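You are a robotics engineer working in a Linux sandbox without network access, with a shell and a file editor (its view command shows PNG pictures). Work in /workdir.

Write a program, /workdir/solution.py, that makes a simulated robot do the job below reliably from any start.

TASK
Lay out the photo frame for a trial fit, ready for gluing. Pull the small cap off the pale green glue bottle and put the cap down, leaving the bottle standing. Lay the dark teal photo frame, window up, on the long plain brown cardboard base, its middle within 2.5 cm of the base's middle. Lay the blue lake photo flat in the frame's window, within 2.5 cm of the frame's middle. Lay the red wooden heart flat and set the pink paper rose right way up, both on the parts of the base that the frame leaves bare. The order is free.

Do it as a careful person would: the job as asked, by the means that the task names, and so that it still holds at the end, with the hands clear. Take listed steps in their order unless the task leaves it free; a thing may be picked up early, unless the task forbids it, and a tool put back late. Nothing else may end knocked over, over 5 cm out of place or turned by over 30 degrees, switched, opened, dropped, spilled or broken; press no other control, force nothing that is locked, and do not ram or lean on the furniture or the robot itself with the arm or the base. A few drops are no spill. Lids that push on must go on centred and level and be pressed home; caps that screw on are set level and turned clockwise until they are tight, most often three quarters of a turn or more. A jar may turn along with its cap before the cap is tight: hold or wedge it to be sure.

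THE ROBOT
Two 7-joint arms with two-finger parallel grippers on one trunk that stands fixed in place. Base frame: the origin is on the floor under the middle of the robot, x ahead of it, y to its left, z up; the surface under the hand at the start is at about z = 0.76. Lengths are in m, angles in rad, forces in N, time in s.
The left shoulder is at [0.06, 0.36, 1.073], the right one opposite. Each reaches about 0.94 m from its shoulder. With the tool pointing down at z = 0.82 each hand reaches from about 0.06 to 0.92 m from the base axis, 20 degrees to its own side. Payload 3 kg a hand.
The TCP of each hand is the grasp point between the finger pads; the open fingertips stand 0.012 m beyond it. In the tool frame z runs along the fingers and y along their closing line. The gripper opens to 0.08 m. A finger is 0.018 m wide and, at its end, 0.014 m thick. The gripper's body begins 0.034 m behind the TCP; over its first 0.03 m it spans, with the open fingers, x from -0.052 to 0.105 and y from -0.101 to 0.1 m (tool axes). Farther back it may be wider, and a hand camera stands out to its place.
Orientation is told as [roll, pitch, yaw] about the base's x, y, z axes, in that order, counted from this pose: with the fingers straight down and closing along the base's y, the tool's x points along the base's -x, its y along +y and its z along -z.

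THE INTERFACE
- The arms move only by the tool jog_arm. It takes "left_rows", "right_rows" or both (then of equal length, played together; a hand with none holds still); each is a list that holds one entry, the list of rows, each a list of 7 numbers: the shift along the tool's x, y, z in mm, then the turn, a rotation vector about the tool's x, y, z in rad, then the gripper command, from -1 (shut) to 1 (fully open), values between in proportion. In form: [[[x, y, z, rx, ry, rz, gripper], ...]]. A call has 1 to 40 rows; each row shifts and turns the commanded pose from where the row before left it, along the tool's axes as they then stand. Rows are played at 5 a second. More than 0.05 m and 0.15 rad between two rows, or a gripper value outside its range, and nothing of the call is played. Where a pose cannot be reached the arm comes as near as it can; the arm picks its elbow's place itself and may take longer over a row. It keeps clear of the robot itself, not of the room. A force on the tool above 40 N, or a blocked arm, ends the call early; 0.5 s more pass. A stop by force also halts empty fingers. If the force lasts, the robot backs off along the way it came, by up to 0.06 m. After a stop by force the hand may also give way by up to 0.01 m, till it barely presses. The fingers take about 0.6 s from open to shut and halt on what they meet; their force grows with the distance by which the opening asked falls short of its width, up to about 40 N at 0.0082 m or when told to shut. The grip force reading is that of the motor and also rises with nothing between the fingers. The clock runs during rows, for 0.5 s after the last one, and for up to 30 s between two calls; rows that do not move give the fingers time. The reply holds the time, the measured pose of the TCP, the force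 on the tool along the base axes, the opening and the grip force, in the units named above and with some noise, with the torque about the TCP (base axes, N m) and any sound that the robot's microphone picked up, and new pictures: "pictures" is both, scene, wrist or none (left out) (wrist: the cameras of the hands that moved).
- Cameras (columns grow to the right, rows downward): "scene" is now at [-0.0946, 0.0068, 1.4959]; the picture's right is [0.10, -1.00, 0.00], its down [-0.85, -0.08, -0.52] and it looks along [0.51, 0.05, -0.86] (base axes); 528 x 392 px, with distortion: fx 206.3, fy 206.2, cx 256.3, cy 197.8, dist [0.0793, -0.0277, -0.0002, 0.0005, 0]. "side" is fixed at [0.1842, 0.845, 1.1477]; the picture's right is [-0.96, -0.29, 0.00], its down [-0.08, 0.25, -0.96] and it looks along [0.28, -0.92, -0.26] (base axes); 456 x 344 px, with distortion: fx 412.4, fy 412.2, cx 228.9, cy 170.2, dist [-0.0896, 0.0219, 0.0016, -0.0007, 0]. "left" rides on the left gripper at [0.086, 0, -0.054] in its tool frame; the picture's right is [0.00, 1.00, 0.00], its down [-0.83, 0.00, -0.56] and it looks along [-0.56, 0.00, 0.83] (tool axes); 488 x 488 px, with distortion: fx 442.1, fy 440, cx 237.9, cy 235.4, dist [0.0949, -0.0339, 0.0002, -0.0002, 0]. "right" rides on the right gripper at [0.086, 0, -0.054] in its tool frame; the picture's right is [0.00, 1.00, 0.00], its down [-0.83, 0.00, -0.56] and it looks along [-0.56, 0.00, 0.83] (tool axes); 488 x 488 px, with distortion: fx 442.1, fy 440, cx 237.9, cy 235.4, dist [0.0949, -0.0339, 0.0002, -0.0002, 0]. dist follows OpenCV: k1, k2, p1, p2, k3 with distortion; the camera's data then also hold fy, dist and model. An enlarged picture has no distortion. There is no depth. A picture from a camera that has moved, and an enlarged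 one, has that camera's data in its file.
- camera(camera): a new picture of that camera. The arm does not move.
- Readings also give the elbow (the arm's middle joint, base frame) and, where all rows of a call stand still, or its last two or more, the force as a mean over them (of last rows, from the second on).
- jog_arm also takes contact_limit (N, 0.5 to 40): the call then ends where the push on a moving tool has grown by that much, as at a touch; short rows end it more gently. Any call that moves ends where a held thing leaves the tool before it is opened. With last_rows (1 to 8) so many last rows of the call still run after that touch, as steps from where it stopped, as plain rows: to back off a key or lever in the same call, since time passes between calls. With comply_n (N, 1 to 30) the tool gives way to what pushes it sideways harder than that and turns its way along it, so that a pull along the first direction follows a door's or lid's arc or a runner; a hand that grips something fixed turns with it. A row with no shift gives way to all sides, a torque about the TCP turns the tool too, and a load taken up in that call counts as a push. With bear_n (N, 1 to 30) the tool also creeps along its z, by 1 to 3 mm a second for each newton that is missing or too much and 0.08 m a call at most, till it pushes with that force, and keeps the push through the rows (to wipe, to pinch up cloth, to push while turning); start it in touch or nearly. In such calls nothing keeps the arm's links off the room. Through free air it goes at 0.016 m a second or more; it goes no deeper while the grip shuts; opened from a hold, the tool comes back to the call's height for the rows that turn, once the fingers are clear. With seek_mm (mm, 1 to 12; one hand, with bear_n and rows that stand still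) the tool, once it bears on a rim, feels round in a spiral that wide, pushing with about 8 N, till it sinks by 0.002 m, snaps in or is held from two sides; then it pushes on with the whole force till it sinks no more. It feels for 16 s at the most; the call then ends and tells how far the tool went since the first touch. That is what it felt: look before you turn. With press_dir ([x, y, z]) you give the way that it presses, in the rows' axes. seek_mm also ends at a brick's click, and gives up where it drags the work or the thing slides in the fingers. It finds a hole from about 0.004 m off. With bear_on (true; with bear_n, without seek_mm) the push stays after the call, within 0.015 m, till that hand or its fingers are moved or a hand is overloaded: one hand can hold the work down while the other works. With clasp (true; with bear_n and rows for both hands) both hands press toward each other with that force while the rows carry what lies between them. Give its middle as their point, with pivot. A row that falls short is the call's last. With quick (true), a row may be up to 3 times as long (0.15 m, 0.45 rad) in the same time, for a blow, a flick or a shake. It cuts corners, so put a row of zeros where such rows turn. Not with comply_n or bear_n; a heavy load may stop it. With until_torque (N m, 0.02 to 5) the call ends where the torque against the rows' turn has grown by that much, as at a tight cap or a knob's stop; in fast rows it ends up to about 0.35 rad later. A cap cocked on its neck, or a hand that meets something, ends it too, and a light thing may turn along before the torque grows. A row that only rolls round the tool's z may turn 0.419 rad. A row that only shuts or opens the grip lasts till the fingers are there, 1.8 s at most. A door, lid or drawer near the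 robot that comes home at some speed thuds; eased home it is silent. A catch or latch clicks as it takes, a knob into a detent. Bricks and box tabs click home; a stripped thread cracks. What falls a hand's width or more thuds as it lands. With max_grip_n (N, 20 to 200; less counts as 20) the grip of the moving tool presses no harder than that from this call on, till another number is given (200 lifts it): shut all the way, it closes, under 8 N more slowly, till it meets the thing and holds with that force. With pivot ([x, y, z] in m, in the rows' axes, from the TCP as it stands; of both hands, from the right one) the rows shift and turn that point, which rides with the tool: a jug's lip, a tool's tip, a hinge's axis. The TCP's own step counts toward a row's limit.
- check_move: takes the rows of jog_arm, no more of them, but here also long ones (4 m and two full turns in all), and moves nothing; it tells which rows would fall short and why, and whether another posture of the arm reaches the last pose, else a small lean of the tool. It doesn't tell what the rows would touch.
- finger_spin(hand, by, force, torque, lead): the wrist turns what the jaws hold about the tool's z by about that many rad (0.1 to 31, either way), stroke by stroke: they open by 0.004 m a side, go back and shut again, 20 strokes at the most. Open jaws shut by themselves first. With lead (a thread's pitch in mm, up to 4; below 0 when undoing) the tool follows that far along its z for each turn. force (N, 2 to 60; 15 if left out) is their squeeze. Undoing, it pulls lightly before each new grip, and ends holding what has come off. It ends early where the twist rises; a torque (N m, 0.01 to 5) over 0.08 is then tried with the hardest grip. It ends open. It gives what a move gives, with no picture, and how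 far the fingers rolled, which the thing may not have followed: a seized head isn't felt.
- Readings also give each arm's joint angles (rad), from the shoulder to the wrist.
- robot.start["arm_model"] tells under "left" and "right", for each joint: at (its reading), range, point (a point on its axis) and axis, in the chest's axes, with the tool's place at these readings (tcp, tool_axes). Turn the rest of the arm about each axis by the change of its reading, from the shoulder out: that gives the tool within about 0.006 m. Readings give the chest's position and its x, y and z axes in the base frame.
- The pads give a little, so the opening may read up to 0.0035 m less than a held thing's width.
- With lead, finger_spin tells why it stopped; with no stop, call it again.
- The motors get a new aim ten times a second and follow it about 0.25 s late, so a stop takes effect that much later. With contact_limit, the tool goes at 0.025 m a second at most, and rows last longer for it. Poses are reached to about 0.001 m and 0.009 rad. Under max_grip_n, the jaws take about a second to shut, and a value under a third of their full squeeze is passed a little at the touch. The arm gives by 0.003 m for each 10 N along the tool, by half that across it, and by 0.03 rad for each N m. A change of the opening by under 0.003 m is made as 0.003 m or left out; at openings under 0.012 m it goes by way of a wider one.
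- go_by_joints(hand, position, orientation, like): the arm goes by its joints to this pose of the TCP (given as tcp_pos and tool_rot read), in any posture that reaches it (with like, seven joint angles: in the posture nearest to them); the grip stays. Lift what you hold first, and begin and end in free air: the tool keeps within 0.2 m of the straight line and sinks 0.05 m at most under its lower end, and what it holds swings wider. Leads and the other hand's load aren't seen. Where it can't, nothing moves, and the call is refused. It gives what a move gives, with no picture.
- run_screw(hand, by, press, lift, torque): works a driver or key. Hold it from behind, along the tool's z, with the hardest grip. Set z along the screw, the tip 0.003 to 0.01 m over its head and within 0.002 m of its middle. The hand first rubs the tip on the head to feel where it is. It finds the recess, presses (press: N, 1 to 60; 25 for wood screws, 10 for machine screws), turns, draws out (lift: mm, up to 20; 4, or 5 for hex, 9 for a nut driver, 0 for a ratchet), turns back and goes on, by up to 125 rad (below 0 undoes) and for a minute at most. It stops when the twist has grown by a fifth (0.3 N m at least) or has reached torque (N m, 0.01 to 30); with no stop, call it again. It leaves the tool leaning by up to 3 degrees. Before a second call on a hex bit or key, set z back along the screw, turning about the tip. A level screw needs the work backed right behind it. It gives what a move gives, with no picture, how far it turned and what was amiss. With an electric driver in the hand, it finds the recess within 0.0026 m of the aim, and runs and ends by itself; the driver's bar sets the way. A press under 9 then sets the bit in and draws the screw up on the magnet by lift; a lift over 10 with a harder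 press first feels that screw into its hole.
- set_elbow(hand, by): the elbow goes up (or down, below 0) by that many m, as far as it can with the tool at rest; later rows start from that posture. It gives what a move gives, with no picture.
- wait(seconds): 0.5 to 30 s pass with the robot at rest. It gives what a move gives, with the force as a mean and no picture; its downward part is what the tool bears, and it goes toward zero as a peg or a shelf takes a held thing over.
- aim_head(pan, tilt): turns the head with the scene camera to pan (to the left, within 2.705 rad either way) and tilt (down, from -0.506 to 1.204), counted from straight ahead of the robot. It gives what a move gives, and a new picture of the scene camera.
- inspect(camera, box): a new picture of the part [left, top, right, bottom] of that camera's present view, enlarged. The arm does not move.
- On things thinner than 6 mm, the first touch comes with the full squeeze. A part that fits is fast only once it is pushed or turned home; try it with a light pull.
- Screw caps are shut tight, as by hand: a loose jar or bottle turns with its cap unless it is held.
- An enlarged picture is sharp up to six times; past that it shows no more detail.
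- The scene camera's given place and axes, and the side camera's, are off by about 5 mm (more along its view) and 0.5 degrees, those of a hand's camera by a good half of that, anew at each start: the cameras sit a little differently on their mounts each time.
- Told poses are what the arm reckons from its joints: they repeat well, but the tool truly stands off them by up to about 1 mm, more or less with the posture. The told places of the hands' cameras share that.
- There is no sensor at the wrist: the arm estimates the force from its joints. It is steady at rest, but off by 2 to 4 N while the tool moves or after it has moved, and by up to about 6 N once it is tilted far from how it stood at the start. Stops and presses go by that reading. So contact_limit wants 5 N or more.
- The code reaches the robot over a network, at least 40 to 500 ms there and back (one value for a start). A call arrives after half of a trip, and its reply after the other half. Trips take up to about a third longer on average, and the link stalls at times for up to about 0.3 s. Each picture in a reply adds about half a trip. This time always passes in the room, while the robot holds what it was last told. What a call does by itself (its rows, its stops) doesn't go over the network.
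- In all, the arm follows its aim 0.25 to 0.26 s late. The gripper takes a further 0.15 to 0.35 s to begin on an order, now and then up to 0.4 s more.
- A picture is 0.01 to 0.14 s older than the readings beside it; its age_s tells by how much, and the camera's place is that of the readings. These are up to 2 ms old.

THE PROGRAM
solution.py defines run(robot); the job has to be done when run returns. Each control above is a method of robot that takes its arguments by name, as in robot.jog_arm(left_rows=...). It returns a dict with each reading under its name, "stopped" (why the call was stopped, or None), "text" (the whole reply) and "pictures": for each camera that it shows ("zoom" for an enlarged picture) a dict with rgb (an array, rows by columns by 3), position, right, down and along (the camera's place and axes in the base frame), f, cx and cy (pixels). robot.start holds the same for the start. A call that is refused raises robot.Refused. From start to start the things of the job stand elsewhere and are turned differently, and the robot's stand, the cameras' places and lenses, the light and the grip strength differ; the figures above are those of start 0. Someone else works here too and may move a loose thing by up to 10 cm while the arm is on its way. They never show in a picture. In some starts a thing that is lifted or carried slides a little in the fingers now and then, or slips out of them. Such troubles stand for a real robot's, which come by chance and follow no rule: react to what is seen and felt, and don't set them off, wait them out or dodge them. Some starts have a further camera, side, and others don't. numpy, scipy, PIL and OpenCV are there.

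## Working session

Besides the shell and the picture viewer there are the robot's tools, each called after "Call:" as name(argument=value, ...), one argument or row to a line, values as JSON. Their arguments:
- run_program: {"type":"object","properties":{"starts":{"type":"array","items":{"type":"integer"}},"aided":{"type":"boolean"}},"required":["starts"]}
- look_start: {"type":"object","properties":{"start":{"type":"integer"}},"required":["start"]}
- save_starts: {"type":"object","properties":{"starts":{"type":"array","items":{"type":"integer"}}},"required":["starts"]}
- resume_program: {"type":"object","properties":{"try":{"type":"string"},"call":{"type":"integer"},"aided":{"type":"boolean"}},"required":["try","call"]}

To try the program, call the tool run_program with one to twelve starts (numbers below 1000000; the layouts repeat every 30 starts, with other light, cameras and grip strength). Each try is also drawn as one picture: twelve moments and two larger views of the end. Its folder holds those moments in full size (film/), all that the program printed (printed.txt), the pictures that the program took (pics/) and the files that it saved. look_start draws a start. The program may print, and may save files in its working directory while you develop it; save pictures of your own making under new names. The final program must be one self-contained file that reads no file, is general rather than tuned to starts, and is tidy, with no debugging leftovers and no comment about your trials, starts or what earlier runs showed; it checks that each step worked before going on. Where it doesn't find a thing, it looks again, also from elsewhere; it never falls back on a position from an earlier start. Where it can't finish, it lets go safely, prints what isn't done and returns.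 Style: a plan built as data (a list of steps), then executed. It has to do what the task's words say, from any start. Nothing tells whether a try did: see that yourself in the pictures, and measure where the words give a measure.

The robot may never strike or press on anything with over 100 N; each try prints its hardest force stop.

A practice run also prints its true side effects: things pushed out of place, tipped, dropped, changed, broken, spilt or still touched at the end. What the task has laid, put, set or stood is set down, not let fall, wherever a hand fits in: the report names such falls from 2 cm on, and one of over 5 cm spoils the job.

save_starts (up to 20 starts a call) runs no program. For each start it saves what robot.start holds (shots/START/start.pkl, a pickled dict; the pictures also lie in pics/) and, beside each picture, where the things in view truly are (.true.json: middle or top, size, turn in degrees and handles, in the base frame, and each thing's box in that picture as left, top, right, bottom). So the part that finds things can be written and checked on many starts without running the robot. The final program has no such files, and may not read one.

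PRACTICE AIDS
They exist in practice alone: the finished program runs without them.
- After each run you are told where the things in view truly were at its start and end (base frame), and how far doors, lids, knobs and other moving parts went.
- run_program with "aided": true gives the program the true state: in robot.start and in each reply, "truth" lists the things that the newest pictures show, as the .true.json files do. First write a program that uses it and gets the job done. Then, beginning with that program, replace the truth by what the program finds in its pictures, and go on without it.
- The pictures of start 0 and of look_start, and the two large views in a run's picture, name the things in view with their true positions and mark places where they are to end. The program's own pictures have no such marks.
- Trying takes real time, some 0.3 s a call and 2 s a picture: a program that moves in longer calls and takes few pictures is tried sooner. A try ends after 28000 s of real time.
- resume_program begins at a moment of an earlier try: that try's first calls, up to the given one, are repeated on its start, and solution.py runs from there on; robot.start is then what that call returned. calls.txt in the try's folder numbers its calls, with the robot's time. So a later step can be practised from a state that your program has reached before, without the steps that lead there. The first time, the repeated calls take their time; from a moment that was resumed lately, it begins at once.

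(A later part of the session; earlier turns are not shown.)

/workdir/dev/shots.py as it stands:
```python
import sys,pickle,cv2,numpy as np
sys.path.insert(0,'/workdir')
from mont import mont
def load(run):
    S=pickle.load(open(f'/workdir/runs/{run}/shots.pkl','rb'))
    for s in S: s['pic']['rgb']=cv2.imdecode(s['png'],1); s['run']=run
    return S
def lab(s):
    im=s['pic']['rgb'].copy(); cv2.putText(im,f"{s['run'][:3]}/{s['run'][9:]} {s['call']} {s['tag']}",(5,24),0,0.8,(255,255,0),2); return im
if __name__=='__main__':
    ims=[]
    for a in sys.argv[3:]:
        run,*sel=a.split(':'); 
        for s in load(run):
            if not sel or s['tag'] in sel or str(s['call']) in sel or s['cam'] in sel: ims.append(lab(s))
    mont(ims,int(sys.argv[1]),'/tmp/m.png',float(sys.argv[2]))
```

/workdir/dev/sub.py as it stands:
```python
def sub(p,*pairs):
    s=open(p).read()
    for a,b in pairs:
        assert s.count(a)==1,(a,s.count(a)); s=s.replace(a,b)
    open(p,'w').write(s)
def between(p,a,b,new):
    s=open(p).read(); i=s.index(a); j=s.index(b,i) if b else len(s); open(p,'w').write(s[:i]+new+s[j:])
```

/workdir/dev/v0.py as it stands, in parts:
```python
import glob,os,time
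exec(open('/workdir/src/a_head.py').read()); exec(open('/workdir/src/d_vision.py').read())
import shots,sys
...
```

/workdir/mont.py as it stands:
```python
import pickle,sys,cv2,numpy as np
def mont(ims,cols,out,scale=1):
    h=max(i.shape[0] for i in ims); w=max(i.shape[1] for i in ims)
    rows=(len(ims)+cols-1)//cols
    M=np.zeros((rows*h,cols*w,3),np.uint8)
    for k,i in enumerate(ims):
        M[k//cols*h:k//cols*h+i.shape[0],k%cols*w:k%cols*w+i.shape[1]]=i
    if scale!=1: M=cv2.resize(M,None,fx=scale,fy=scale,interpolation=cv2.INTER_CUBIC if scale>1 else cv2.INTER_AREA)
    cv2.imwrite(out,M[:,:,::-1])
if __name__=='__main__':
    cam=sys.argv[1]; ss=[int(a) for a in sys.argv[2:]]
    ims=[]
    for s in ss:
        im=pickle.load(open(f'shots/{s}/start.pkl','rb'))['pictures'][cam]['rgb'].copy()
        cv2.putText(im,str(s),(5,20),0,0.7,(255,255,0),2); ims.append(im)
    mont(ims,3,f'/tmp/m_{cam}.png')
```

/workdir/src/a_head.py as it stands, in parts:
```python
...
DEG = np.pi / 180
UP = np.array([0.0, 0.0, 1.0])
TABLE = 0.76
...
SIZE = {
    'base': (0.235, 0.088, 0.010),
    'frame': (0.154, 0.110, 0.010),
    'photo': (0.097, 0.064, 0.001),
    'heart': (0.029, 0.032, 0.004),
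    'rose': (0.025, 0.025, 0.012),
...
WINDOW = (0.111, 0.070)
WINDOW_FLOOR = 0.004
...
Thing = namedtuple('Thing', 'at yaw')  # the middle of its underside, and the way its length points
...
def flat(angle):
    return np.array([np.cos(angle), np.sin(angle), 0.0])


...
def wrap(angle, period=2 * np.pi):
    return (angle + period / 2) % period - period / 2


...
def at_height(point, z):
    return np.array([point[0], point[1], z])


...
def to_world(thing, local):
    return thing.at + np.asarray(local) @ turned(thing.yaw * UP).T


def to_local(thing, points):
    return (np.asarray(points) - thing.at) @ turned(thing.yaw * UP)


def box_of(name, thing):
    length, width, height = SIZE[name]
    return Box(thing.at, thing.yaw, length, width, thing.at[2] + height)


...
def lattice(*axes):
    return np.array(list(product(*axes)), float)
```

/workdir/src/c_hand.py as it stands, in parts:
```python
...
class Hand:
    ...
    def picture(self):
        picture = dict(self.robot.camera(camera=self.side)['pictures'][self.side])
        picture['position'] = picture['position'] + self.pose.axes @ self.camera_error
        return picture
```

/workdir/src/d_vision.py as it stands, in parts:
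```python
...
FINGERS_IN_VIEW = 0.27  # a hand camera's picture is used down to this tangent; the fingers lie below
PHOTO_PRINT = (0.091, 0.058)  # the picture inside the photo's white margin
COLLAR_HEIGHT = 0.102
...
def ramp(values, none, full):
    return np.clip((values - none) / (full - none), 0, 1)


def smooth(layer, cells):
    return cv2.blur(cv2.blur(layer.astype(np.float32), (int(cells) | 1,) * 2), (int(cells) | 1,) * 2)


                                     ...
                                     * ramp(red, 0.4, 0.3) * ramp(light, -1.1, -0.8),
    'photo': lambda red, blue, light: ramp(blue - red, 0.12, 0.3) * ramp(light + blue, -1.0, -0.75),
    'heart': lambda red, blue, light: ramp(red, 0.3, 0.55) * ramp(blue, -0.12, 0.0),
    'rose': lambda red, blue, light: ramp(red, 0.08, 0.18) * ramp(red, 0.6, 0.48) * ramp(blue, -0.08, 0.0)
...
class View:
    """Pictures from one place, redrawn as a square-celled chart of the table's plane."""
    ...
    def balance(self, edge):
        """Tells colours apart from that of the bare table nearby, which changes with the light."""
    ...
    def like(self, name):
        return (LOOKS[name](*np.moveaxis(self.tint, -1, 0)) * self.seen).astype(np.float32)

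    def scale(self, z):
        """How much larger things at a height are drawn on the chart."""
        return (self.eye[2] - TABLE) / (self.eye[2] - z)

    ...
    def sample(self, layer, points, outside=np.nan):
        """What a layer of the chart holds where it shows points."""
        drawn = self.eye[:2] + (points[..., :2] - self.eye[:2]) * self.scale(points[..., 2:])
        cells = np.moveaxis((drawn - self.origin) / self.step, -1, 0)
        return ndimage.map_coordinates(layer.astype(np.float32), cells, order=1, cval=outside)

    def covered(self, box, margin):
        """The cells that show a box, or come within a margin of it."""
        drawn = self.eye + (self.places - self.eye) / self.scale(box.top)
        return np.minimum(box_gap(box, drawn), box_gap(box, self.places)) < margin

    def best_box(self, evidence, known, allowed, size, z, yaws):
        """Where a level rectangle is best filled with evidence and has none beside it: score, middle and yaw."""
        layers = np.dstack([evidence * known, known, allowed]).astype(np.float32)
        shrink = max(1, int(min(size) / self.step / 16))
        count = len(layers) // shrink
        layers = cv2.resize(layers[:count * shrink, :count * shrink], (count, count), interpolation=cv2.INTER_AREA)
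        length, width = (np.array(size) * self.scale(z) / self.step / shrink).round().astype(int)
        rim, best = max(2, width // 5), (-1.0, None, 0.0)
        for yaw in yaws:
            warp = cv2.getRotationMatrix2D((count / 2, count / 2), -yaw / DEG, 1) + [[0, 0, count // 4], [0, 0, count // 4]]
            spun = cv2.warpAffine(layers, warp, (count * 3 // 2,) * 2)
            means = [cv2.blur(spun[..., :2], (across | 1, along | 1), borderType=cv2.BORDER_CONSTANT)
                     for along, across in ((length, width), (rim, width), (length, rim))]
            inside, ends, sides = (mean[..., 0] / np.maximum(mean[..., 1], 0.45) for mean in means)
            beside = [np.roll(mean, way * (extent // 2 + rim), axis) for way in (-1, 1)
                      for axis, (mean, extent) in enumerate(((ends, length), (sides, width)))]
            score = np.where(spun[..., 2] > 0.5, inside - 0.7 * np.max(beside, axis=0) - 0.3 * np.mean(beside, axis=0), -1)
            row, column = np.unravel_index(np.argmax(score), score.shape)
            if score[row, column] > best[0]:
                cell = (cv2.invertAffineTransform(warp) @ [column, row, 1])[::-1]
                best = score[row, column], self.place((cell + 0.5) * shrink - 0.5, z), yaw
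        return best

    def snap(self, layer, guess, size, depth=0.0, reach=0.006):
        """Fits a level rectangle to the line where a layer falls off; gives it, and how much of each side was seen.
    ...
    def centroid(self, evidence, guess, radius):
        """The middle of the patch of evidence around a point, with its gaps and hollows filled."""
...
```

View /tmp/m.png

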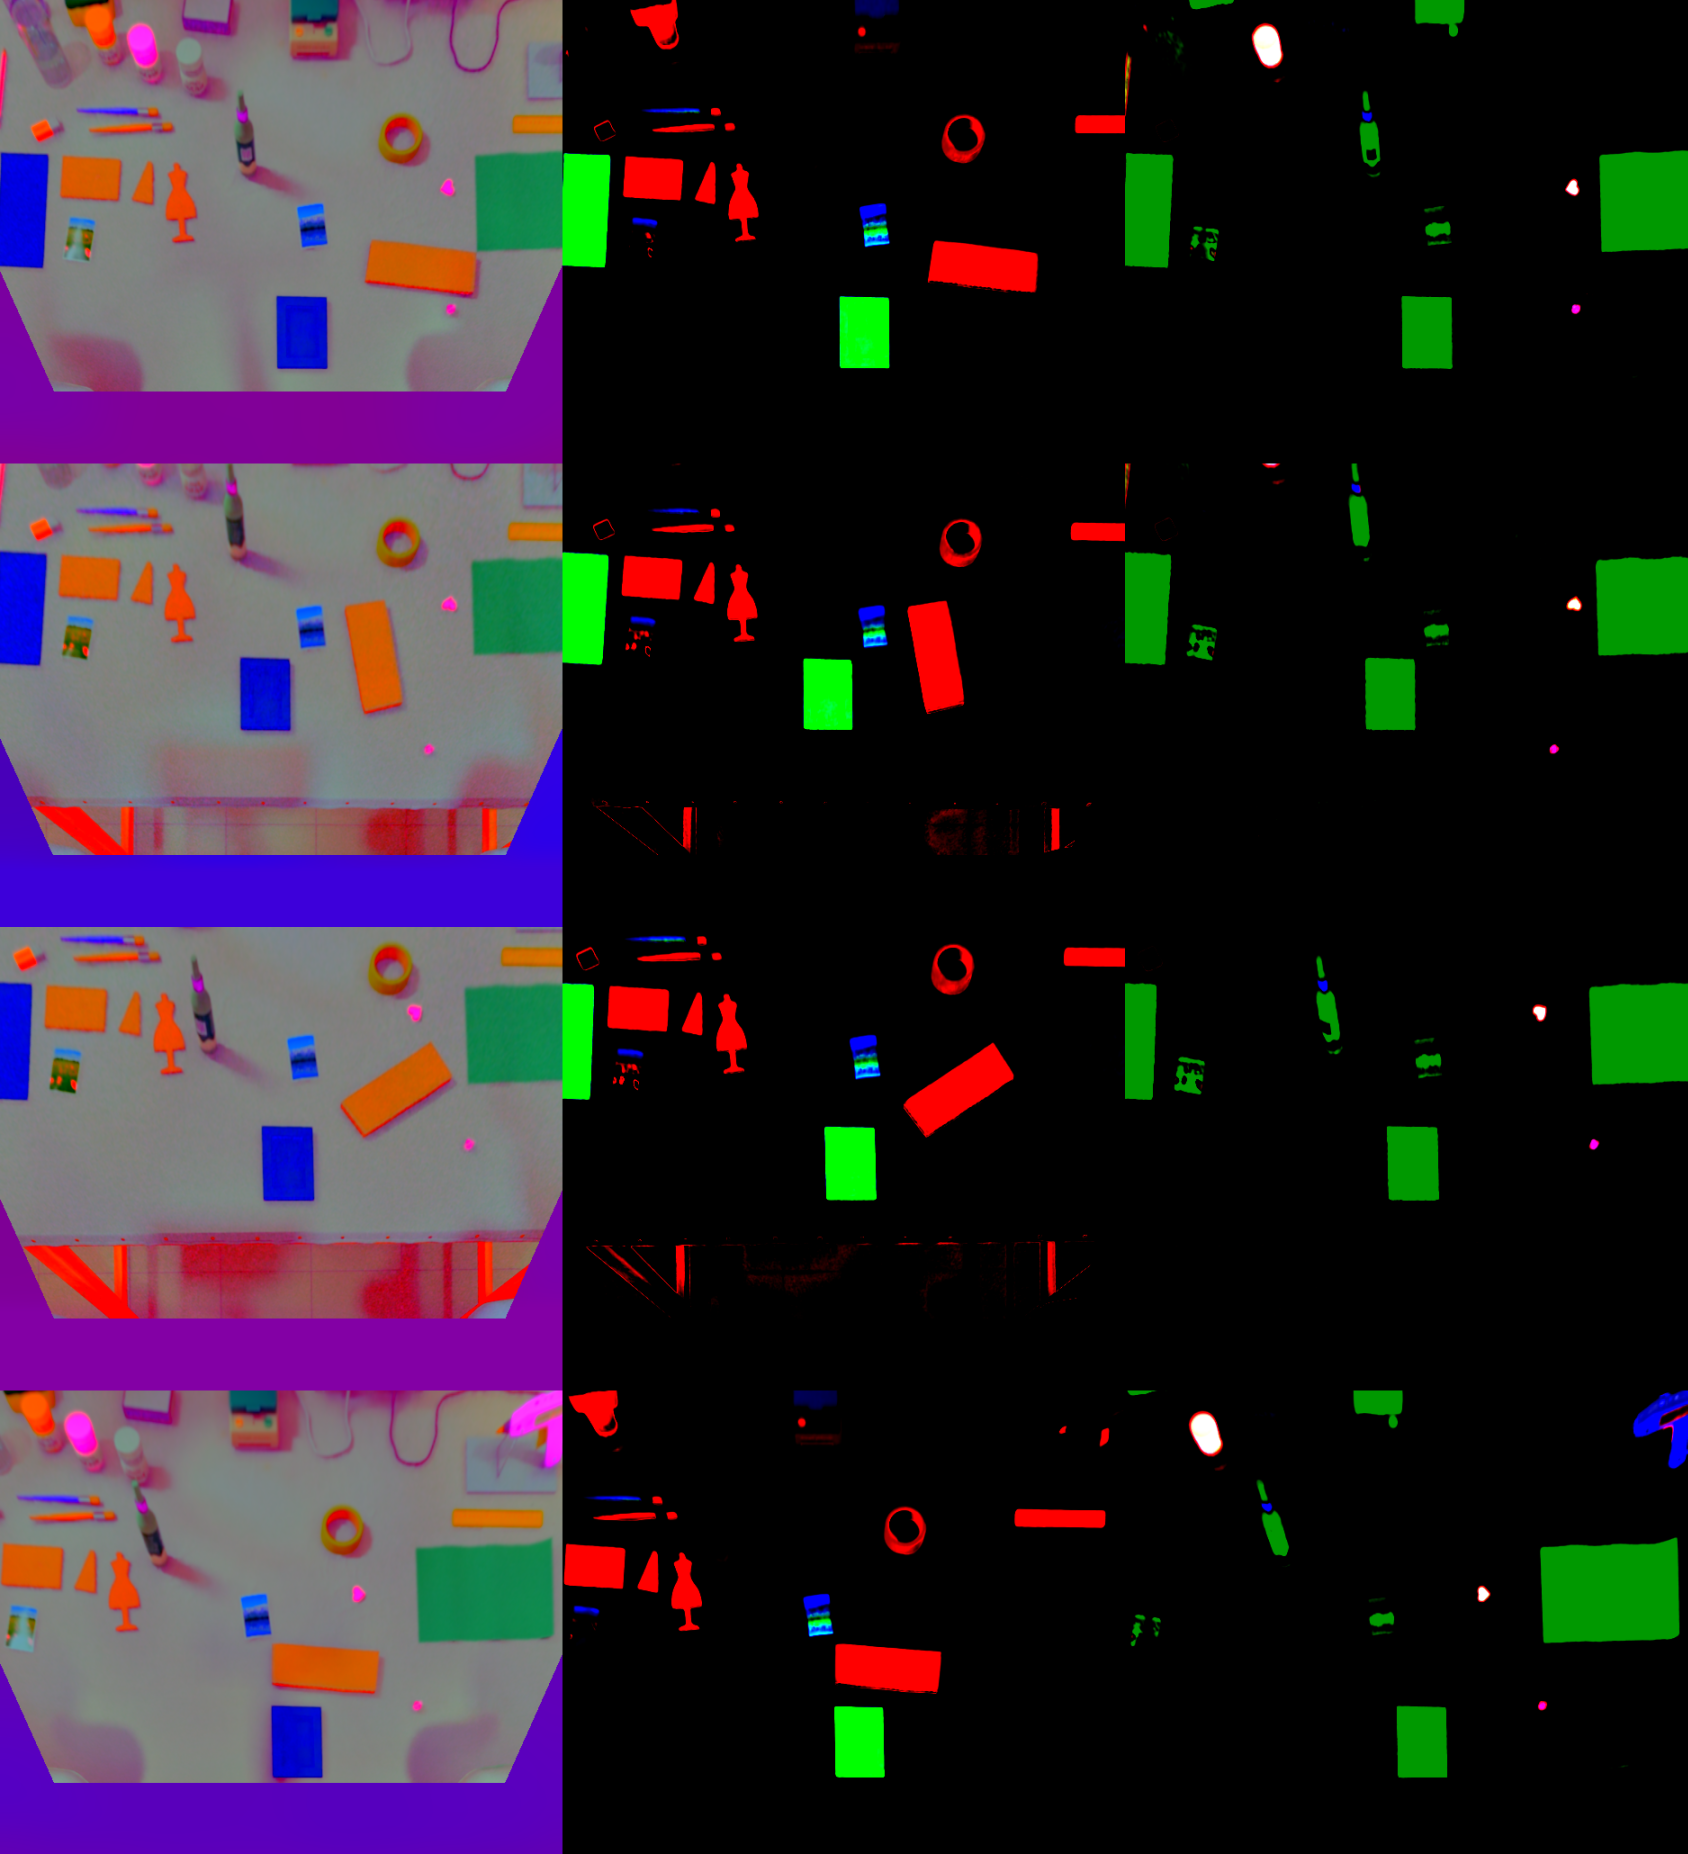

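```bash
cd /workdir; python3 - <<'E'
import sys; sys.path.insert(0,'dev')
from sub import *
sub('src/d_vision.py',("""    'photo': lambda red, blue, light: ramp(blue - red, 0.12, 0.3) * ramp(light + blue, -1.0, -0.75),
""","""    'photo': lambda red, blue, light: ramp(blue - red, 0.08, 0.24) * ramp(light + blue, -1.0, -0.75) - ramp(blue, -0.15, -0.3),
"""),("beside = [np.roll(mean, way","beside = [np.roll(np.maximum(mean, 0), way"))
open('src/d_vision.py','a').write('''

def hand_view(picture):
    """The chart of a hand camera's picture, about as fine as the picture."""
    distance = (TABLE - picture['position'][2]) / picture['along'][2]
    step = 1.1 * distance / picture['f']
    return View([picture], picture['position'] + distance * picture['along'], 560 * step, step, FINGERS_IN_VIEW)


def heart_shape(points):
    """Which points lie on a heart whose lobes point along x."""
    x, y = points[..., 0], np.abs(points[..., 1])
    return (np.hypot(x - 0.0063, y - 0.0078) < 0.0082) | ((x < 0.0063) & (y < np.minimum(x + 0.0145, 0.014)))


def spot(view, name, allowed, z, cover):
    """Where a thing that lies at about a height is best seen in a chart: a score of up to 1, and the thing."""
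    known, evidence = view.seen, view.like('collar' if name == 'bottle' else name)
    for box in cover:
        known = known & ~view.covered(box, 0.004)
    size, top, yaws = SIZE[name][:2], z + SIZE[name][2], np.arange(0, 180, 6) * DEG
    if name == 'photo':
        size = PHOTO_PRINT
    elif name == 'frame':
        inner = smooth(evidence, 0.05 / view.step)
        known = known & ~((view.like('photo') > 0.5) & (inner > 0.15))
    elif name in ('heart', 'rose'):
        size, top, yaws = (0.018, 0.018), (z + top) / 2, [0.0, 45 * DEG]
        if name == 'rose':
            evidence = evidence * (smooth(view.tint[..., 0] > 0.65, 0.008 / view.step) < 0.1)
    elif name == 'bottle':
        size, top, yaws = (0.014, 0.014), z + COLLAR_HEIGHT, [0.0]
        collars = view.eye + (view.places - view.eye) / view.scale(top)
        glue = smooth(view.like('glue'), 0.008 / view.step)
        evidence = evidence * ramp(view.sample(glue, collars - 0.025 * UP, 0), 0.0, 0.3)
    score, middle, yaw = view.best_box(evidence, known, allowed, size, top, yaws)
    return score, middle if middle is None else Thing(at_height(middle, z), yaw)


def refine(view, name, thing):
    """Measures a spotted thing closely; gives None where its outline does not show well enough."""
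    z, height = thing.at[2], SIZE[name][2]
    if name in ('bottle', 'heart', 'rose'):
        evidence = view.like('collar' if name == 'bottle' else name)
        level = COLLAR_HEIGHT if name == 'bottle' else height / 2
        middle = view.centroid(evidence, thing.at + level * UP, 0.024 if name == 'heart' else 0.02)
        if name != 'heart':
            return Thing(at_height(middle, z), 0.0)
        points = lattice(*[np.linspace(-0.02, 0.02, 41)] * 2, [0])
        hearts = [Thing(middle - 0.0017 * flat(yaw), yaw) for yaw in np.arange(0, 360, 3) * DEG]
        heart = min(hearts, key=lambda heart: np.abs(view.sample(evidence, to_world(heart, points), 0) - heart_shape(points)).sum())
        return Thing(at_height(heart.at, z), heart.yaw)
    top = thing._replace(at=thing.at + height * UP)
    if name == 'photo':
        top, sides = view.snap(-view.logs[..., 0], top, PHOTO_PRINT)
    else:
        top, sides = view.snap(view.like(name), top, SIZE[name][:2], height, reach=0.008)
    view.sides = sides
    return Thing(at_height(top.at, z), top.yaw)


def find_window(view, frame):
    """The frame's window, which is cut a little off its middle."""
    rim, sides = view.snap(-view.logs.mean(-1), frame._replace(at=frame.at + SIZE['frame'][2] * UP), WINDOW, reach=0.004)
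    view.sides = sides
    return Thing(at_height(rim.at, frame.at[2] + WINDOW_FLOOR), rim.yaw)
''')
E
cat > dev/v1.py <<'E'
import glob,os,time
exec(open('/workdir/src/a_head.py').read()); exec(open('/workdir/src/d_vision.py').read())
import shots,sys
sys.path.insert(0,'/workdir'); from mont import mont
np.set_printoptions(precision=2,suppress=True,linewidth=170)
def arr(p): return {k:(np.array(v) if isinstance(v,list) else v) for k,v in p.items() if v is not None}
def err(n,t,T): return '%5.1f %5.1f %5.1f'%(*(1000*(t.at-T.at)[:2]), wrap(t.yaw-T.yaw,2*np.pi if n=='heart' else np.pi)/DEG*(n not in('rose','bottle')))
runs=[os.path.basename(r) for r in sorted(glob.glob('/workdir/runs/01[12]_*'))]
if __name__=='__main__':
  for run in runs:
    S=shots.load(run); z=[arr(s['pic']) for s in S if s['cam']=='zoom'][:2]
    T={k:Thing(*v) for k,v in [s for s in S if s['cam']=='zoom'][0]['truth'].items() if v}; edge=T['photo'][0][0]-0.38
    if sys.argv[1]=='scene':
        t=time.time(); v=View(z,[0.7,0],1.25,0.002).balance(edge); o=run
        for n in('frame','base','photo','heart','rose','bottle'):
            sc,th=spot(v,n,v.places[...,0]>edge,TABLE,[]); o+=f' | {sc:.2f} {err(n,th,T[n])}'
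        print(o,round(time.time()-t,1)); continue
    for s in S:
        n=s['tag']
        if n!=sys.argv[1]: continue
        T={k:Thing(*v) for k,v in s['truth'].items() if v}
        t=time.time(); v=hand_view(arr(s['pic'])).balance(edge)
        sc,th=spot(v,n,v.seen,T[n].at[2],[box_of('frame',T['frame'])] if n=='base' else [])
        r=refine(v,n,th); o=f"{run[:3]}/{run[9:]:2} {s['call']:3} {s['cam'][0]} {sc:.2f} {err(n,th,T[n])} -> {err(n,r,T[n])}"
        if hasattr(v,'sides'): o+=f" {v.sides} {np.round(1000*v.fit[3:],1)}"
        if n=='frame': w=find_window(v,r); l=to_local(r,w.at)*np.sign(np.cos(r.yaw-T[n].yaw)); o+=f" W {np.round(1000*l[:2],1)} {(w.yaw-r.yaw)/DEG:.1f} {v.sides} {np.round(1000*v.fit[3:],1)}"
        print(o,round(time.time()-t,1))
E
cd dev; python3 v1.py scene; python3 v1.py frame
```

```text
011_start0 | 0.96   1.6   1.4   0.0 | 0.93   1.0  -2.0  -7.0 | 0.74   9.9  -0.3  -0.8 | 0.40   8.4  -4.8  31.0 | 0.82   0.6  -1.2   0.0 | 0.63   1.9   0.2   0.0 2.7
012_start1 | 0.95  -3.9  -9.4   0.0 | 0.94  -1.7 -13.7  -3.0 | 0.75   2.8  -9.1  -0.8 | 0.42   4.4 -15.5 122.0 | 0.81   1.0 -12.0   0.0 | 0.66  -8.5  -9.5  -0.0 2.9
012_start17 | 0.92 -14.0  -4.5   0.0 | 0.93 -18.8  -4.1  -3.0 | 0.72  -8.9  -6.6  -0.8 | 0.42 -15.8  -5.8 -125.0 | 0.75 -12.4  -5.4   0.0 | 0.77 -19.4  -7.1   0.0 3.0
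012_start19 | 0.96   8.6  10.7   0.0 | 0.92  11.7  10.8  -6.0 | 0.72  17.5  10.0  -1.1 | 0.40  12.8  10.8 -140.0 | 0.73  10.4   6.8   0.0 | 0.70  10.1   9.3  -0.0 2.7
012_start22 | 0.97   5.2   7.2   0.0 | 0.94   8.6  12.5  -2.0 | 0.77  13.6  11.0  -0.8 | 0.34  15.3  11.4 -79.0 | 0.70  10.4   5.3  -0.0 | 0.68   3.8  12.2  -0.0 2.9
012_start23 | 0.92  -1.4  13.5   0.0 | 0.94 230.1 713.2  -6.0 | 0.72   3.8  15.3  -1.1 | 0.43   3.0  19.3 -45.0 | 0.75   1.1  15.4   0.0 | 0.63  -4.8  14.1   0.0 2.8
012_start4 | 0.95 -11.5   4.6   0.0 | 0.92  -9.7  -1.2  -8.0 | 0.77  -5.0   2.0  -0.8 | 0.37  -9.1   3.1 -41.0 | 0.74 -12.7   0.4   0.0 | 0.71 -13.2   1.1  -0.0 2.7
011/0    8 r 0.98   2.1   1.8   0.0 ->   1.0   1.5   0.6 [0.58 1.   1.   1.  ] [ 0.2 -0.4] W [-0.9 -1.2] -0.1 [1. 1. 1. 1.] [0.8 0.2] 0.2
011/0   11 r 0.94  -3.2  -1.5   0.0 ->  -2.3   1.8   0.5 [0.92 1.   1.   1.  ] [ 0.4 -0.3] W [-1.  -0.9] 0.2 [1.   0.92 1.   0.95] [1.  0.5] 0.1
011/0   71 r 0.92   0.6   1.7   0.0 ->   0.1  -0.6   0.5 [0.92 1.   1.   1.  ] [-0.4  0.3] W [-1.2 -1. ] 0.1 [0.92 0.92 1.   1.  ] [0.8 0.8] 0.2
011/0   83 r 0.99   1.8  -1.1   0.0 ->  -0.4   1.6   0.5 [1.   0.83 1.   1.  ] [-0.   0.2] W [-1.7 -1.1] -0.1 [1. 1. 1. 1.] [0.9 0.8] 0.2
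011/0   86 r 0.99  -2.1  -2.9   0.0 ->  -0.5   1.7   0.5 [1.   0.92 1.   1.  ] [0.2 0.3] W [-1.8 -1. ] -0.1 [1. 1. 1. 1.] [1.  0.9] 0.2
012/1    8 r 0.97   3.3   4.5   0.0 ->   3.1   1.6   0.1 [0.75 1.   1.   1.  ] [-0.7 -1.1] W [-1.1 -1. ] -0.0 [0.92 1.   1.   1.  ] [0.2 0. ] 0.2
012/1   10 r 0.97  -3.2  -7.1   0.0 ->  -4.1  -3.0   0.0 [0.92 1.   1.   1.  ] [-1.  -1.8] W [-1.1 -1.2] 0.0 [0.92 1.   1.   0.9 ] [ 0.1 -0.3] 0.2
012/1   60 r 0.91   2.9  -3.6   0.0 ->   1.8  -4.3   0.1 [0.92 1.   1.   1.  ] [-1.4 -0.7] W [-1.4 -1.1] 0.0 [0.92 1.   1.   1.  ] [0.4 0.6] 0.2
012/1   72 r 0.91   2.8  -4.8   2.0 ->  -2.0  -4.1  -1.4 [0.85 1.   0.25 1.  ] [-7.9  3.5] W [-0.5 -0.3] 2.1 [0.   1.   1.   0.98] [-0.   3.1] 0.2
012/1   88 r 0.91   0.5  -0.3   2.0 ->  -3.4  -3.8  -0.8 [1.   1.   0.25 0.92] [-6.9  0.7] W [-2.8  1. ] 3.3 [0.54 0.83 1.   1.  ] [-2.8  2.7] 0.2
012/17   8 r 0.98   1.8   0.0   0.0 ->  -1.3  -2.1  -0.1 [0.83 1.   1.   1.  ] [3.5 2.1] W [-0.5 -1.1] 0.1 [1. 1. 1. 1.] [2.7 1.8] 0.2
012/17  10 r 0.97  -4.1  -2.4   0.0 ->  -2.9   0.8  -0.2 [0.92 1.   1.   1.  ] [2.9 1.6] W [-0.8 -1. ] 0.1 [1.   1.   1.   0.94] [3.  1.9] 0.2
012/17  62 r 0.94  -3.8   2.7   0.0 ->  -0.5   0.3  -0.1 [0.83 1.   1.   1.  ] [3.2 2.1] W [-0.8 -1. ] 0.0 [1.   1.   1.   0.92] [3.2 2.5] 0.2
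012/17  83 r 0.92  -4.8   0.4  -3.0 ->  -1.9  -0.4  -0.5 [0.83 1.   1.   1.  ] [2.7 2.1] W [-0.5 -1.5] -0.0 [1. 1. 1. 1.] [2.9 2.1] 0.2
012/19   8 r 0.93  -3.2   5.5   0.0 ->   0.0   3.5   0.4 [0.92 1.   1.   1.  ] [-6.4 -5.2] W [-1.1 -0.9] 0.2 [1.   1.   0.95 1.  ] [-3.2 -1.9] 0.1
012/19  10 r 0.93  -3.2  -8.4   0.0 ->  -2.0  -6.8   0.5 [1. 1. 1. 1.] [-6.5 -5.7] W [-1.1 -1.5] -0.0 [0.98 1.   1.   0.89] [-3.1 -2.6] 0.1
012/19  71 r 0.92   7.4  -4.8   0.0 ->   3.6  -2.7   0.6 [0.83 1.   1.   1.  ] [-6.4 -4.8] W [-1.1 -1.2] -0.2 [0.96 1.   1.   1.  ] [-2.8 -1.6] 0.1
012/19  92 r 0.97   5.9  -6.8   0.0 ->   3.3  -5.7  -0.0 [0.92 1.   1.   1.  ] [-6.8 -4.7] W [-1.2 -0.7] 0.2 [1.   1.   1.   0.99] [-3.  -2.5] 0.1
012/22   8 r 0.89  -3.2   0.2   0.0 ->  -2.2   0.2   0.3 [0.67 1.   1.   1.  ] [-3.1 -3.5] W [-0.5 -1. ] -0.1 [1. 1. 1. 1.] [-1.7 -1.7] 0.1
012/22  11 r 0.95   3.0  -1.5   0.0 ->  -0.1   0.1   0.3 [0.92 1.   1.   1.  ] [-3.2 -3.5] W [-1.  -1.2] 0.2 [1.   1.   1.   0.88] [-0.8 -1.1] 0.1
012/22  62 r 0.95  -0.9   3.4   0.0 ->  -0.2   0.8   0.1 [0.92 1.   1.   1.  ] [-5.1 -2.8] W [-1.2 -1.1] 0.0 [1. 1. 1. 1.] [-1.3 -0.4] 0.1
012/22  74 r 0.66  10.6  16.9   2.0 ->  12.0  16.0  -0.9 [0.   0.   0.25 1.  ] [0. 5.] W [-0.  -1.5] 0.8 [0.   0.   0.33 1.  ] [0.  3.5] 0.2
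012/22  91 r 0.79  -2.3  18.9   4.0 ->   3.2  26.0   5.6 [0.42 0.   0.17 1.  ] [-0.   0.2] W [ 3.2 -3.9] 2.2 [0.42 0.   0.76 0.85] [-0.   2.5] 0.1
012/23   8 r 0.97  -4.8   6.5   0.0 ->  -2.4   3.7   0.4 [0.92 1.   1.   1.  ] [-1.6 -1.9] W [-1.2 -1.3] 0.2 [0.92 1.   1.   1.  ] [-0.1 -0.4] 0.1
012/23  12 r 0.97   1.9  -6.5   0.0 ->  -0.7  -4.8   0.3 [1. 1. 1. 1.] [-1.9 -2.9] W [-1.  -0.9] -0.4 [1.   1.   1.   0.86] [-0.4 -0.4] 0.1
012/23  69 r 0.90   2.1   1.9   0.0 ->   2.7   0.6   0.3 [0.92 1.   1.   1.  ] [-2.4 -1.3] W [-1.4 -1.3] 0.1 [0.92 1.   1.   1.  ] [-0.   0.2] 0.1
012/23  90 r 0.97   3.6  -2.6   0.0 ->   1.2  -3.7  -0.2 [1. 1. 1. 1.] [-1.4 -3.2] W [-1.5 -1. ] 0.6 [0.92 1.   1.   0.99] [-0.2 -0.6] 0.2
012/4    8 r 0.90  -3.0   6.8   0.0 ->  -0.3   2.1  -0.1 [0.75 1.   1.   1.  ] [-2.  -2.6] W [-0.9 -1.2] -0.1 [1. 1. 1. 1.] [-0.6 -0.5] 0.2
012/4   12 r 0.90   2.0  -2.2   0.0 ->  -0.8  -3.2  -0.2 [1. 1. 1. 1.] [-1.9 -2.5] W [-0.8 -1.1] -0.0 [0.92 1.   1.   0.98] [-0.2 -0.6] 0.2
012/4   61 r 0.91  -3.8   1.2   0.0 ->  -3.0  -0.5  -0.0 [0.83 1.   1.   1.  ] [-2.8 -1.7] W [-0.7 -1.2] -0.3 [1.   1.   1.   0.92] [-0.3 -0. ] 0.1
012/4   82 r 0.89  -1.9   4.4  -2.0 ->  -2.0   0.2  -0.6 [0.92 1.   1.   1.  ] [-1.8 -2.5] W [-0.4 -0.9] 0.0 [1. 1. 1. 1.] [-0.5 -0.2] 0.1
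```

```bash
cd /workdir/dev; for n in base photo; do python3 v1.py $n; done; python3 shots.py 4 0.8 012_start1:72:88 012_start22:74:91
```

```text
011/0   36 r 0.92   0.3   7.2  -7.0 ->   1.4   2.4  -4.6 [0.42 1.   1.   0.75] [-1.4 -0.9] 0.3
011/0   54 r 0.88  -1.1   7.2  -7.0 ->   1.2   2.1  -4.6 [0.5  1.   1.   0.75] [-0.7 -0.7] 0.2
011/0   62 r 0.87   3.6  -1.2  -1.0 ->   0.1   0.6  -4.6 [0.92 0.5  1.   1.  ] [-4.2 -0.3] 0.2
011/0   69 r 0.87   4.4  -0.1  -1.0 ->   0.9   0.1  -4.6 [1.   0.67 1.   1.  ] [-4.5 -0.4] 0.2
011/0  121 r 0.81  -2.4   1.3  -7.0 ->  -1.5   2.8  -4.3 [0.58 1.   0.5  0.5 ] [-2.8 -3.9] 0.2
012/1   32 r 0.93   5.9  -5.4  -3.0 ->   2.8  -4.7  -4.8 [1.   0.58 1.   0.67] [-3.5 -0.7] 0.2
012/1   45 r 0.89   1.1  -7.4  -3.0 ->  -0.6  -6.2  -5.1 [1.   0.5  1.   0.42] [-3.3 -1.8] 0.2
012/1   58 r 0.86   2.0  -6.4  -3.0 ->  -0.0  -5.1  -4.9 [1.   0.58 1.   0.67] [-3.5 -4.9] 0.2
012/1  106 r 0.86   1.7  -1.7  -3.0 ->  -0.1  -3.7  -3.3 [0.   0.83 0.42 0.83] [-0.2 -1.9] 0.2
012/17  34 r 0.92  -2.7  -1.7  -3.0 ->  -2.1   2.3  -5.2 [1.   0.58 1.   1.  ] [ 2.  -1.1] 0.2
012/17  47 r 0.90  -1.5   0.0  -3.0 ->  -2.3   2.2  -5.2 [1.   0.58 1.   1.  ] [ 2.  -1.1] 0.2
012/17  60 r 0.85  -3.8  -1.3  -3.0 ->  -2.1   2.4  -5.3 [1.  0.5 1.  1. ] [ 2.  -1.1] 0.2
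012/17  72 r 0.78  -4.6   3.3  -3.0 ->  -3.5   3.9  -5.2 [1.   0.58 0.5  0.42] [ 1.8 -3.2] 0.2
012/17  99 r 0.76  -5.6   0.1  -3.0 ->  -4.6   0.7  -5.2 [1.   0.58 0.42 0.42] [ 1.6 -0.6] 0.1
012/19  33 r 0.87  -1.8  -6.3  -6.0 ->  -3.4  -7.7  -4.7 [0.45 0.   1.   1.  ] [-0.1 -2.8] 0.1
012/19  56 r 0.83   0.2  -5.6  -6.0 ->  -0.5  -7.8  -4.8 [0.4  0.   0.92 1.  ] [-0.2 -3.2] 0.2
012/19  69 r 0.80  -2.3  -5.7  -6.0 ->  -0.6 -11.3  -4.7 [0.67 0.01 1.   1.  ] [-0.  -3.4] 0.2
012/19  81 r 0.69   6.4  -2.7  -6.0 ->   4.3  -1.8  -4.7 [0.63 0.94 0.5  0.47] [-7.2 -7.3] 0.2
012/19 110 r 0.67   3.0  -6.1  -6.0 ->  -0.2  -8.0  -4.7 [0.42 0.   0.5  0.42] [-0.  -3.2] 0.2
012/22  33 r 0.91  -1.2   1.3  -2.0 ->  -3.1   1.6  -5.2 [0.77 1.   0.83 1.  ] [-6.  -0.3] 0.2
012/22  47 r 0.86   0.8   1.5  -8.0 ->  -0.6   3.0  -5.6 [0.6  1.   0.75 1.  ] [-7.1 -1.3] 0.2
012/22  60 r 0.83   1.4   1.9  -2.0 ->   0.6   2.3  -5.0 [0.83 1.   1.   1.  ] [-7.2 -2. ] 0.2
012/22 107 r 0.44   3.0   2.4  -8.0 ->  -0.3   3.2  -5.3 [0.44 0.92 0.08 1.  ] [-7.3 -0.5] 0.2
012/23  35 r 0.92   7.2  -0.6  -6.0 ->   3.3   1.3  -5.5 [0.5 1.  1.  0.5] [-3.  -2.1] 0.2
012/23  53 r 0.89   6.9   0.2  -6.0 ->   3.5   1.6  -5.2 [0.42 1.   1.   0.5 ] [-3.2 -2.3] 0.2
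012/23  67 r 0.86   6.4  -2.9  -6.0 ->   3.7  -1.2  -5.1 [0.71 1.   1.   0.67] [-5.2 -2.3] 0.2
012/23  79 r 0.75   7.2  -3.0  -6.0 ->   2.7  -1.6  -5.3 [0.58 1.   0.5  0.33] [-5.  -4.6] 0.2
012/23 107 r 0.78   5.5   1.5  -6.0 ->   2.3   3.4  -4.8 [0.5  0.92 0.42 0.33] [-2.9 -4.5] 0.2
012/4   33 r 0.92   4.1  -0.1  -8.0 ->   4.2  -2.3  -5.9 [1.   0.58 1.   0.83] [-3.9 -1.3] 0.2
012/4   46 r 0.86  -2.6  -3.4  -8.0 ->   1.1  -2.5  -5.6 [1.  0.5 1.  1. ] [-4.1 -5.8] 0.2
012/4   59 r 0.84  -0.5  -5.2  -8.0 ->   0.2  -1.7  -5.7 [1.   0.72 1.   1.  ] [-5.3 -4.7] 0.2
012/4   71 r 0.76  -2.8  -4.4  -8.0 ->   0.9  -3.3  -5.7 [1.   0.5  0.46 0.5 ] [-4.5 -6.1] 0.2
012/4   98 r 0.72   4.6  -7.3  -8.0 ->   2.8  -4.0  -5.8 [1.   0.67 0.5  0.42] [-6.2 -1.2] 0.2
011/0   92 r 0.70  -1.1  -1.6  -0.8 ->   0.1  -0.6   0.5 [1. 1. 1. 1.] [-0.4 -0.2] 0.2
011/0  102 r 0.48   0.6   0.0  -0.6 ->  -0.7  -0.8  -0.1 [1. 1. 1. 1.] [-0.7  0.2] 0.2
011/0  118 r 0.37   3.6 -45.8 -54.0 ->   6.3 -45.7 -52.1 [0.2  0.09 0.23 0.08] [0.1 0.1] 0.2
012/1   81 r 0.66   2.9  -3.7  -0.8 ->   2.1  -3.8   0.0 [1. 1. 1. 1.] [-1.1 -0.7] 0.1
012/1   90 r 0.59   4.3  -2.3   0.0 ->   3.4  -3.2  -0.4 [1. 1. 1. 1.] [-1.4 -0.3] 0.1
012/17  76 r 0.74  -2.9  -0.8  -0.8 ->  -2.7  -1.7  -0.2 [1. 1. 1. 1.] [2.1 1. ] 0.2
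012/17  85 r 0.67  -3.8  -0.5  -0.9 ->  -2.9  -0.3  -0.0 [1. 1. 1. 1.] [1.4 1.1] 0.1
012/19  85 r 0.54   4.3  -3.8  -1.1 ->   4.4  -2.6  -0.0 [1. 1. 1. 1.] [-4.6 -3.1] 0.2
012/19  94 r 0.56   4.1  -0.9  -0.9 ->   4.3  -3.1  -0.0 [1. 1. 1. 1.] [-5.1 -2.9] 0.1
012/22  84 r 0.63  -0.6   0.4  -0.8 ->  -0.9   0.2   0.2 [1. 1. 1. 1.] [-2.8 -1.8] 0.2
012/22  93 r 0.46  -0.1   0.9  -0.3 ->  -0.7   1.0   0.3 [1.   1.   1.   0.99] [-3.4 -1.4] 0.1
012/23  83 r 0.61   3.7   0.7  -1.1 ->   2.2   1.0  -0.0 [1. 1. 1. 1.] [-1.7 -0.9] 0.2
012/23  92 r 0.57   2.3  -0.2   0.0 ->   2.6  -0.5   0.1 [1.  1.  1.  0.5] [-1.9 -0.9] 0.2
012/4   75 r 0.65   0.4  -1.3  -0.8 ->  -0.6  -0.7  -0.2 [1. 1. 1. 1.] [-2.1 -1.2] 0.1
012/4   84 r 0.61   1.8  -0.9  -0.6 ->   0.7  -1.8  -0.1 [1. 1. 1. 1.] [-1.9 -1.1] 0.1
```

View /tmp/m.png

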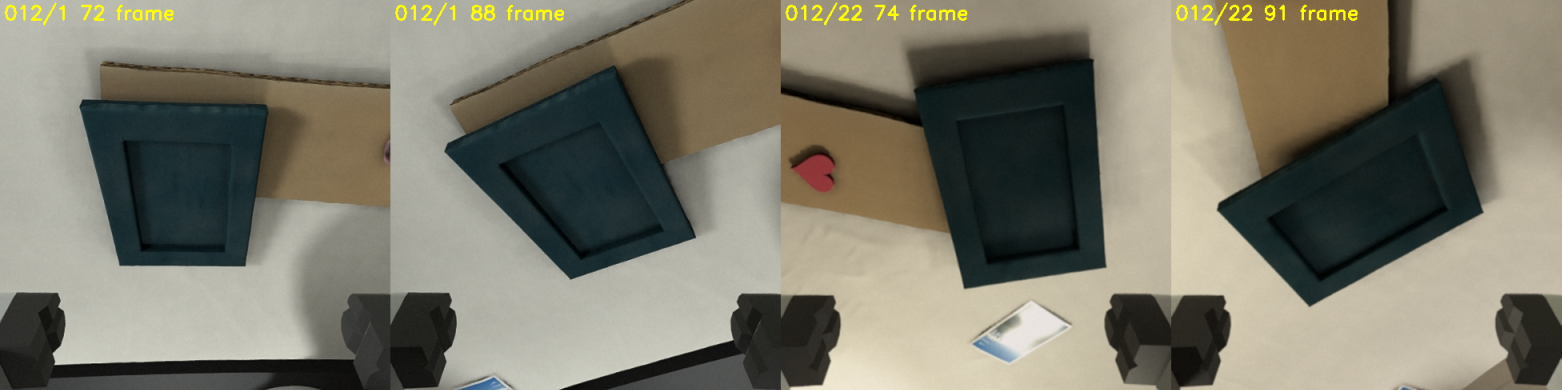

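```bash
cd /workdir/dev; for n in heart rose bottle; do python3 v1.py $n; done; cat > v2.py <<'E'
from v1 import *
ims=[]
for run in runs:
    for s in shots.load(run):
        if s['tag'] in('heart','rose','bottle') and run in ('012_start1','012_start17','012_start19'):
            n=s['tag']; T=Thing(*s['truth'][n]); v=hand_view(arr(s['pic'])).balance(0.3)
            g=lattice(np.linspace(.03,-.03,150),np.linspace(.03,-.03,150),[COLLAR_HEIGHT if n=='bottle' else SIZE[n][2]/2]).reshape(150,150,3)+T.at
            ims.append(np.dstack([np.exp(v.sample(v.logs[...,k],g,0))-8 for k in range(3)]).clip(0,255).astype(np.uint8))
            ims.append((255*np.dstack([v.sample(v.like(k),g,0) for k in('collar' if n=='bottle' else n,'glue','collar')])).astype(np.uint8))
mont(ims,8,'/tmp/m.png',1.3)
E
python3 v2.py
```

```text
011/0   38 r 0.36   5.2  -3.8  31.0 ->   4.4  -0.6   1.0 0.2
011/0   51 r 0.33   6.3  -2.0  28.0 ->   5.2   0.1   1.0 0.2
012/1   34 r 0.44  -2.7  -6.3 122.0 ->   0.0  -5.7   2.0 0.2
012/17  36 r 0.30  -1.7   0.4 -125.0 ->  -1.3   2.7   1.0 0.2
012/19  35 r 0.44  -5.1   2.2 -140.0 ->  -5.5   0.3   1.0 0.2
012/19  43 r 0.82 -13.8   1.9 -81.0 -> -19.3   2.4 -120.0 0.2
012/19  45 r 0.41  -4.0   1.7 -81.0 ->  -4.9   1.0   0.0 0.2
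012/22  36 r 0.44  -4.2   0.5 -124.0 ->  -1.7   1.1  -1.0 0.2
012/23  37 r 0.34   4.7   0.5 -45.0 ->   2.1   0.9   6.0 0.1
012/23  42 r 0.36   5.0   1.3 -45.0 ->   2.2   0.8   6.0 0.1
012/4   35 r 0.44  -4.6   0.1 -41.0 ->  -1.6  -0.0  -5.0 0.2
011/0   57 r 0.84   0.9  -1.9   0.0 ->   0.7  -1.6   0.0 0.2
011/0   64 r 0.81   2.2  -2.0   0.0 ->   1.8  -2.0   0.0 0.1
012/1   47 r 0.87   2.6  -3.4   0.0 ->   2.4  -3.7   0.0 0.1
012/17  49 r 0.80  -1.6   1.0  -0.0 ->  -1.6   0.3   0.0 0.1
012/19  58 r 0.82  -0.2  -7.2   0.0 ->  -0.0  -7.1   0.0 0.2
012/22  49 r 0.83  -0.0  -0.4   0.0 ->   0.4  -0.5  -0.0 0.1
012/23  56 r 0.84   2.5   0.8   0.0 ->   2.7   0.4   0.0 0.1
012/4   48 r 0.88  -1.7  -2.7  -0.0 ->  -1.9  -2.4   0.0 0.1
011/0   13 l 0.33  -2.7   5.0   0.0 ->  -1.3  -1.3   0.0 0.2
011/0   22 r 0.18   2.6 -13.9   0.0 ->   2.6  -0.8   0.0 0.2
012/1   12 l 0.29  -3.6   4.4  -0.0 ->   0.0  -0.6  -0.0 0.2
012/1   20 r 0.18   4.3 -13.6  -0.0 ->   4.0  -0.6  -0.0 0.2
012/17  12 l 0.28 -11.1   4.4   0.0 ->  -4.2  -3.0   0.0 0.2
012/17  22 r 0.17   1.4 -16.6  -0.0 ->   1.1  -2.5  -0.0 0.2
012/19  12 l 0.26  -3.8   4.8  -0.0 ->  -0.3  -0.9  -0.0 0.2
012/19  21 r 0.17   1.3 -10.6  -0.0 ->   1.3   2.1  -0.0 0.2
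012/22  13 l 0.33  -7.9   9.4  -0.0 ->  -3.6   5.2  -0.0 0.1
012/22  21 r 0.18  -0.3  12.5   0.0 ->  -0.3  -0.5   0.0 0.1
012/23  14 l 0.24  -3.0   4.9   0.0 ->   4.8  -1.9   0.0 0.2
012/23  23 r 0.18  -1.7 -12.4  -0.0 ->  -1.9   0.7  -0.0 0.2
012/4   14 l 0.30  -3.0   7.1  -0.0 ->   0.7   1.7  -0.0 0.2
012/4   21 r 0.18   0.8 -12.8  -0.0 ->   0.7   0.2  -0.0 0.2
```

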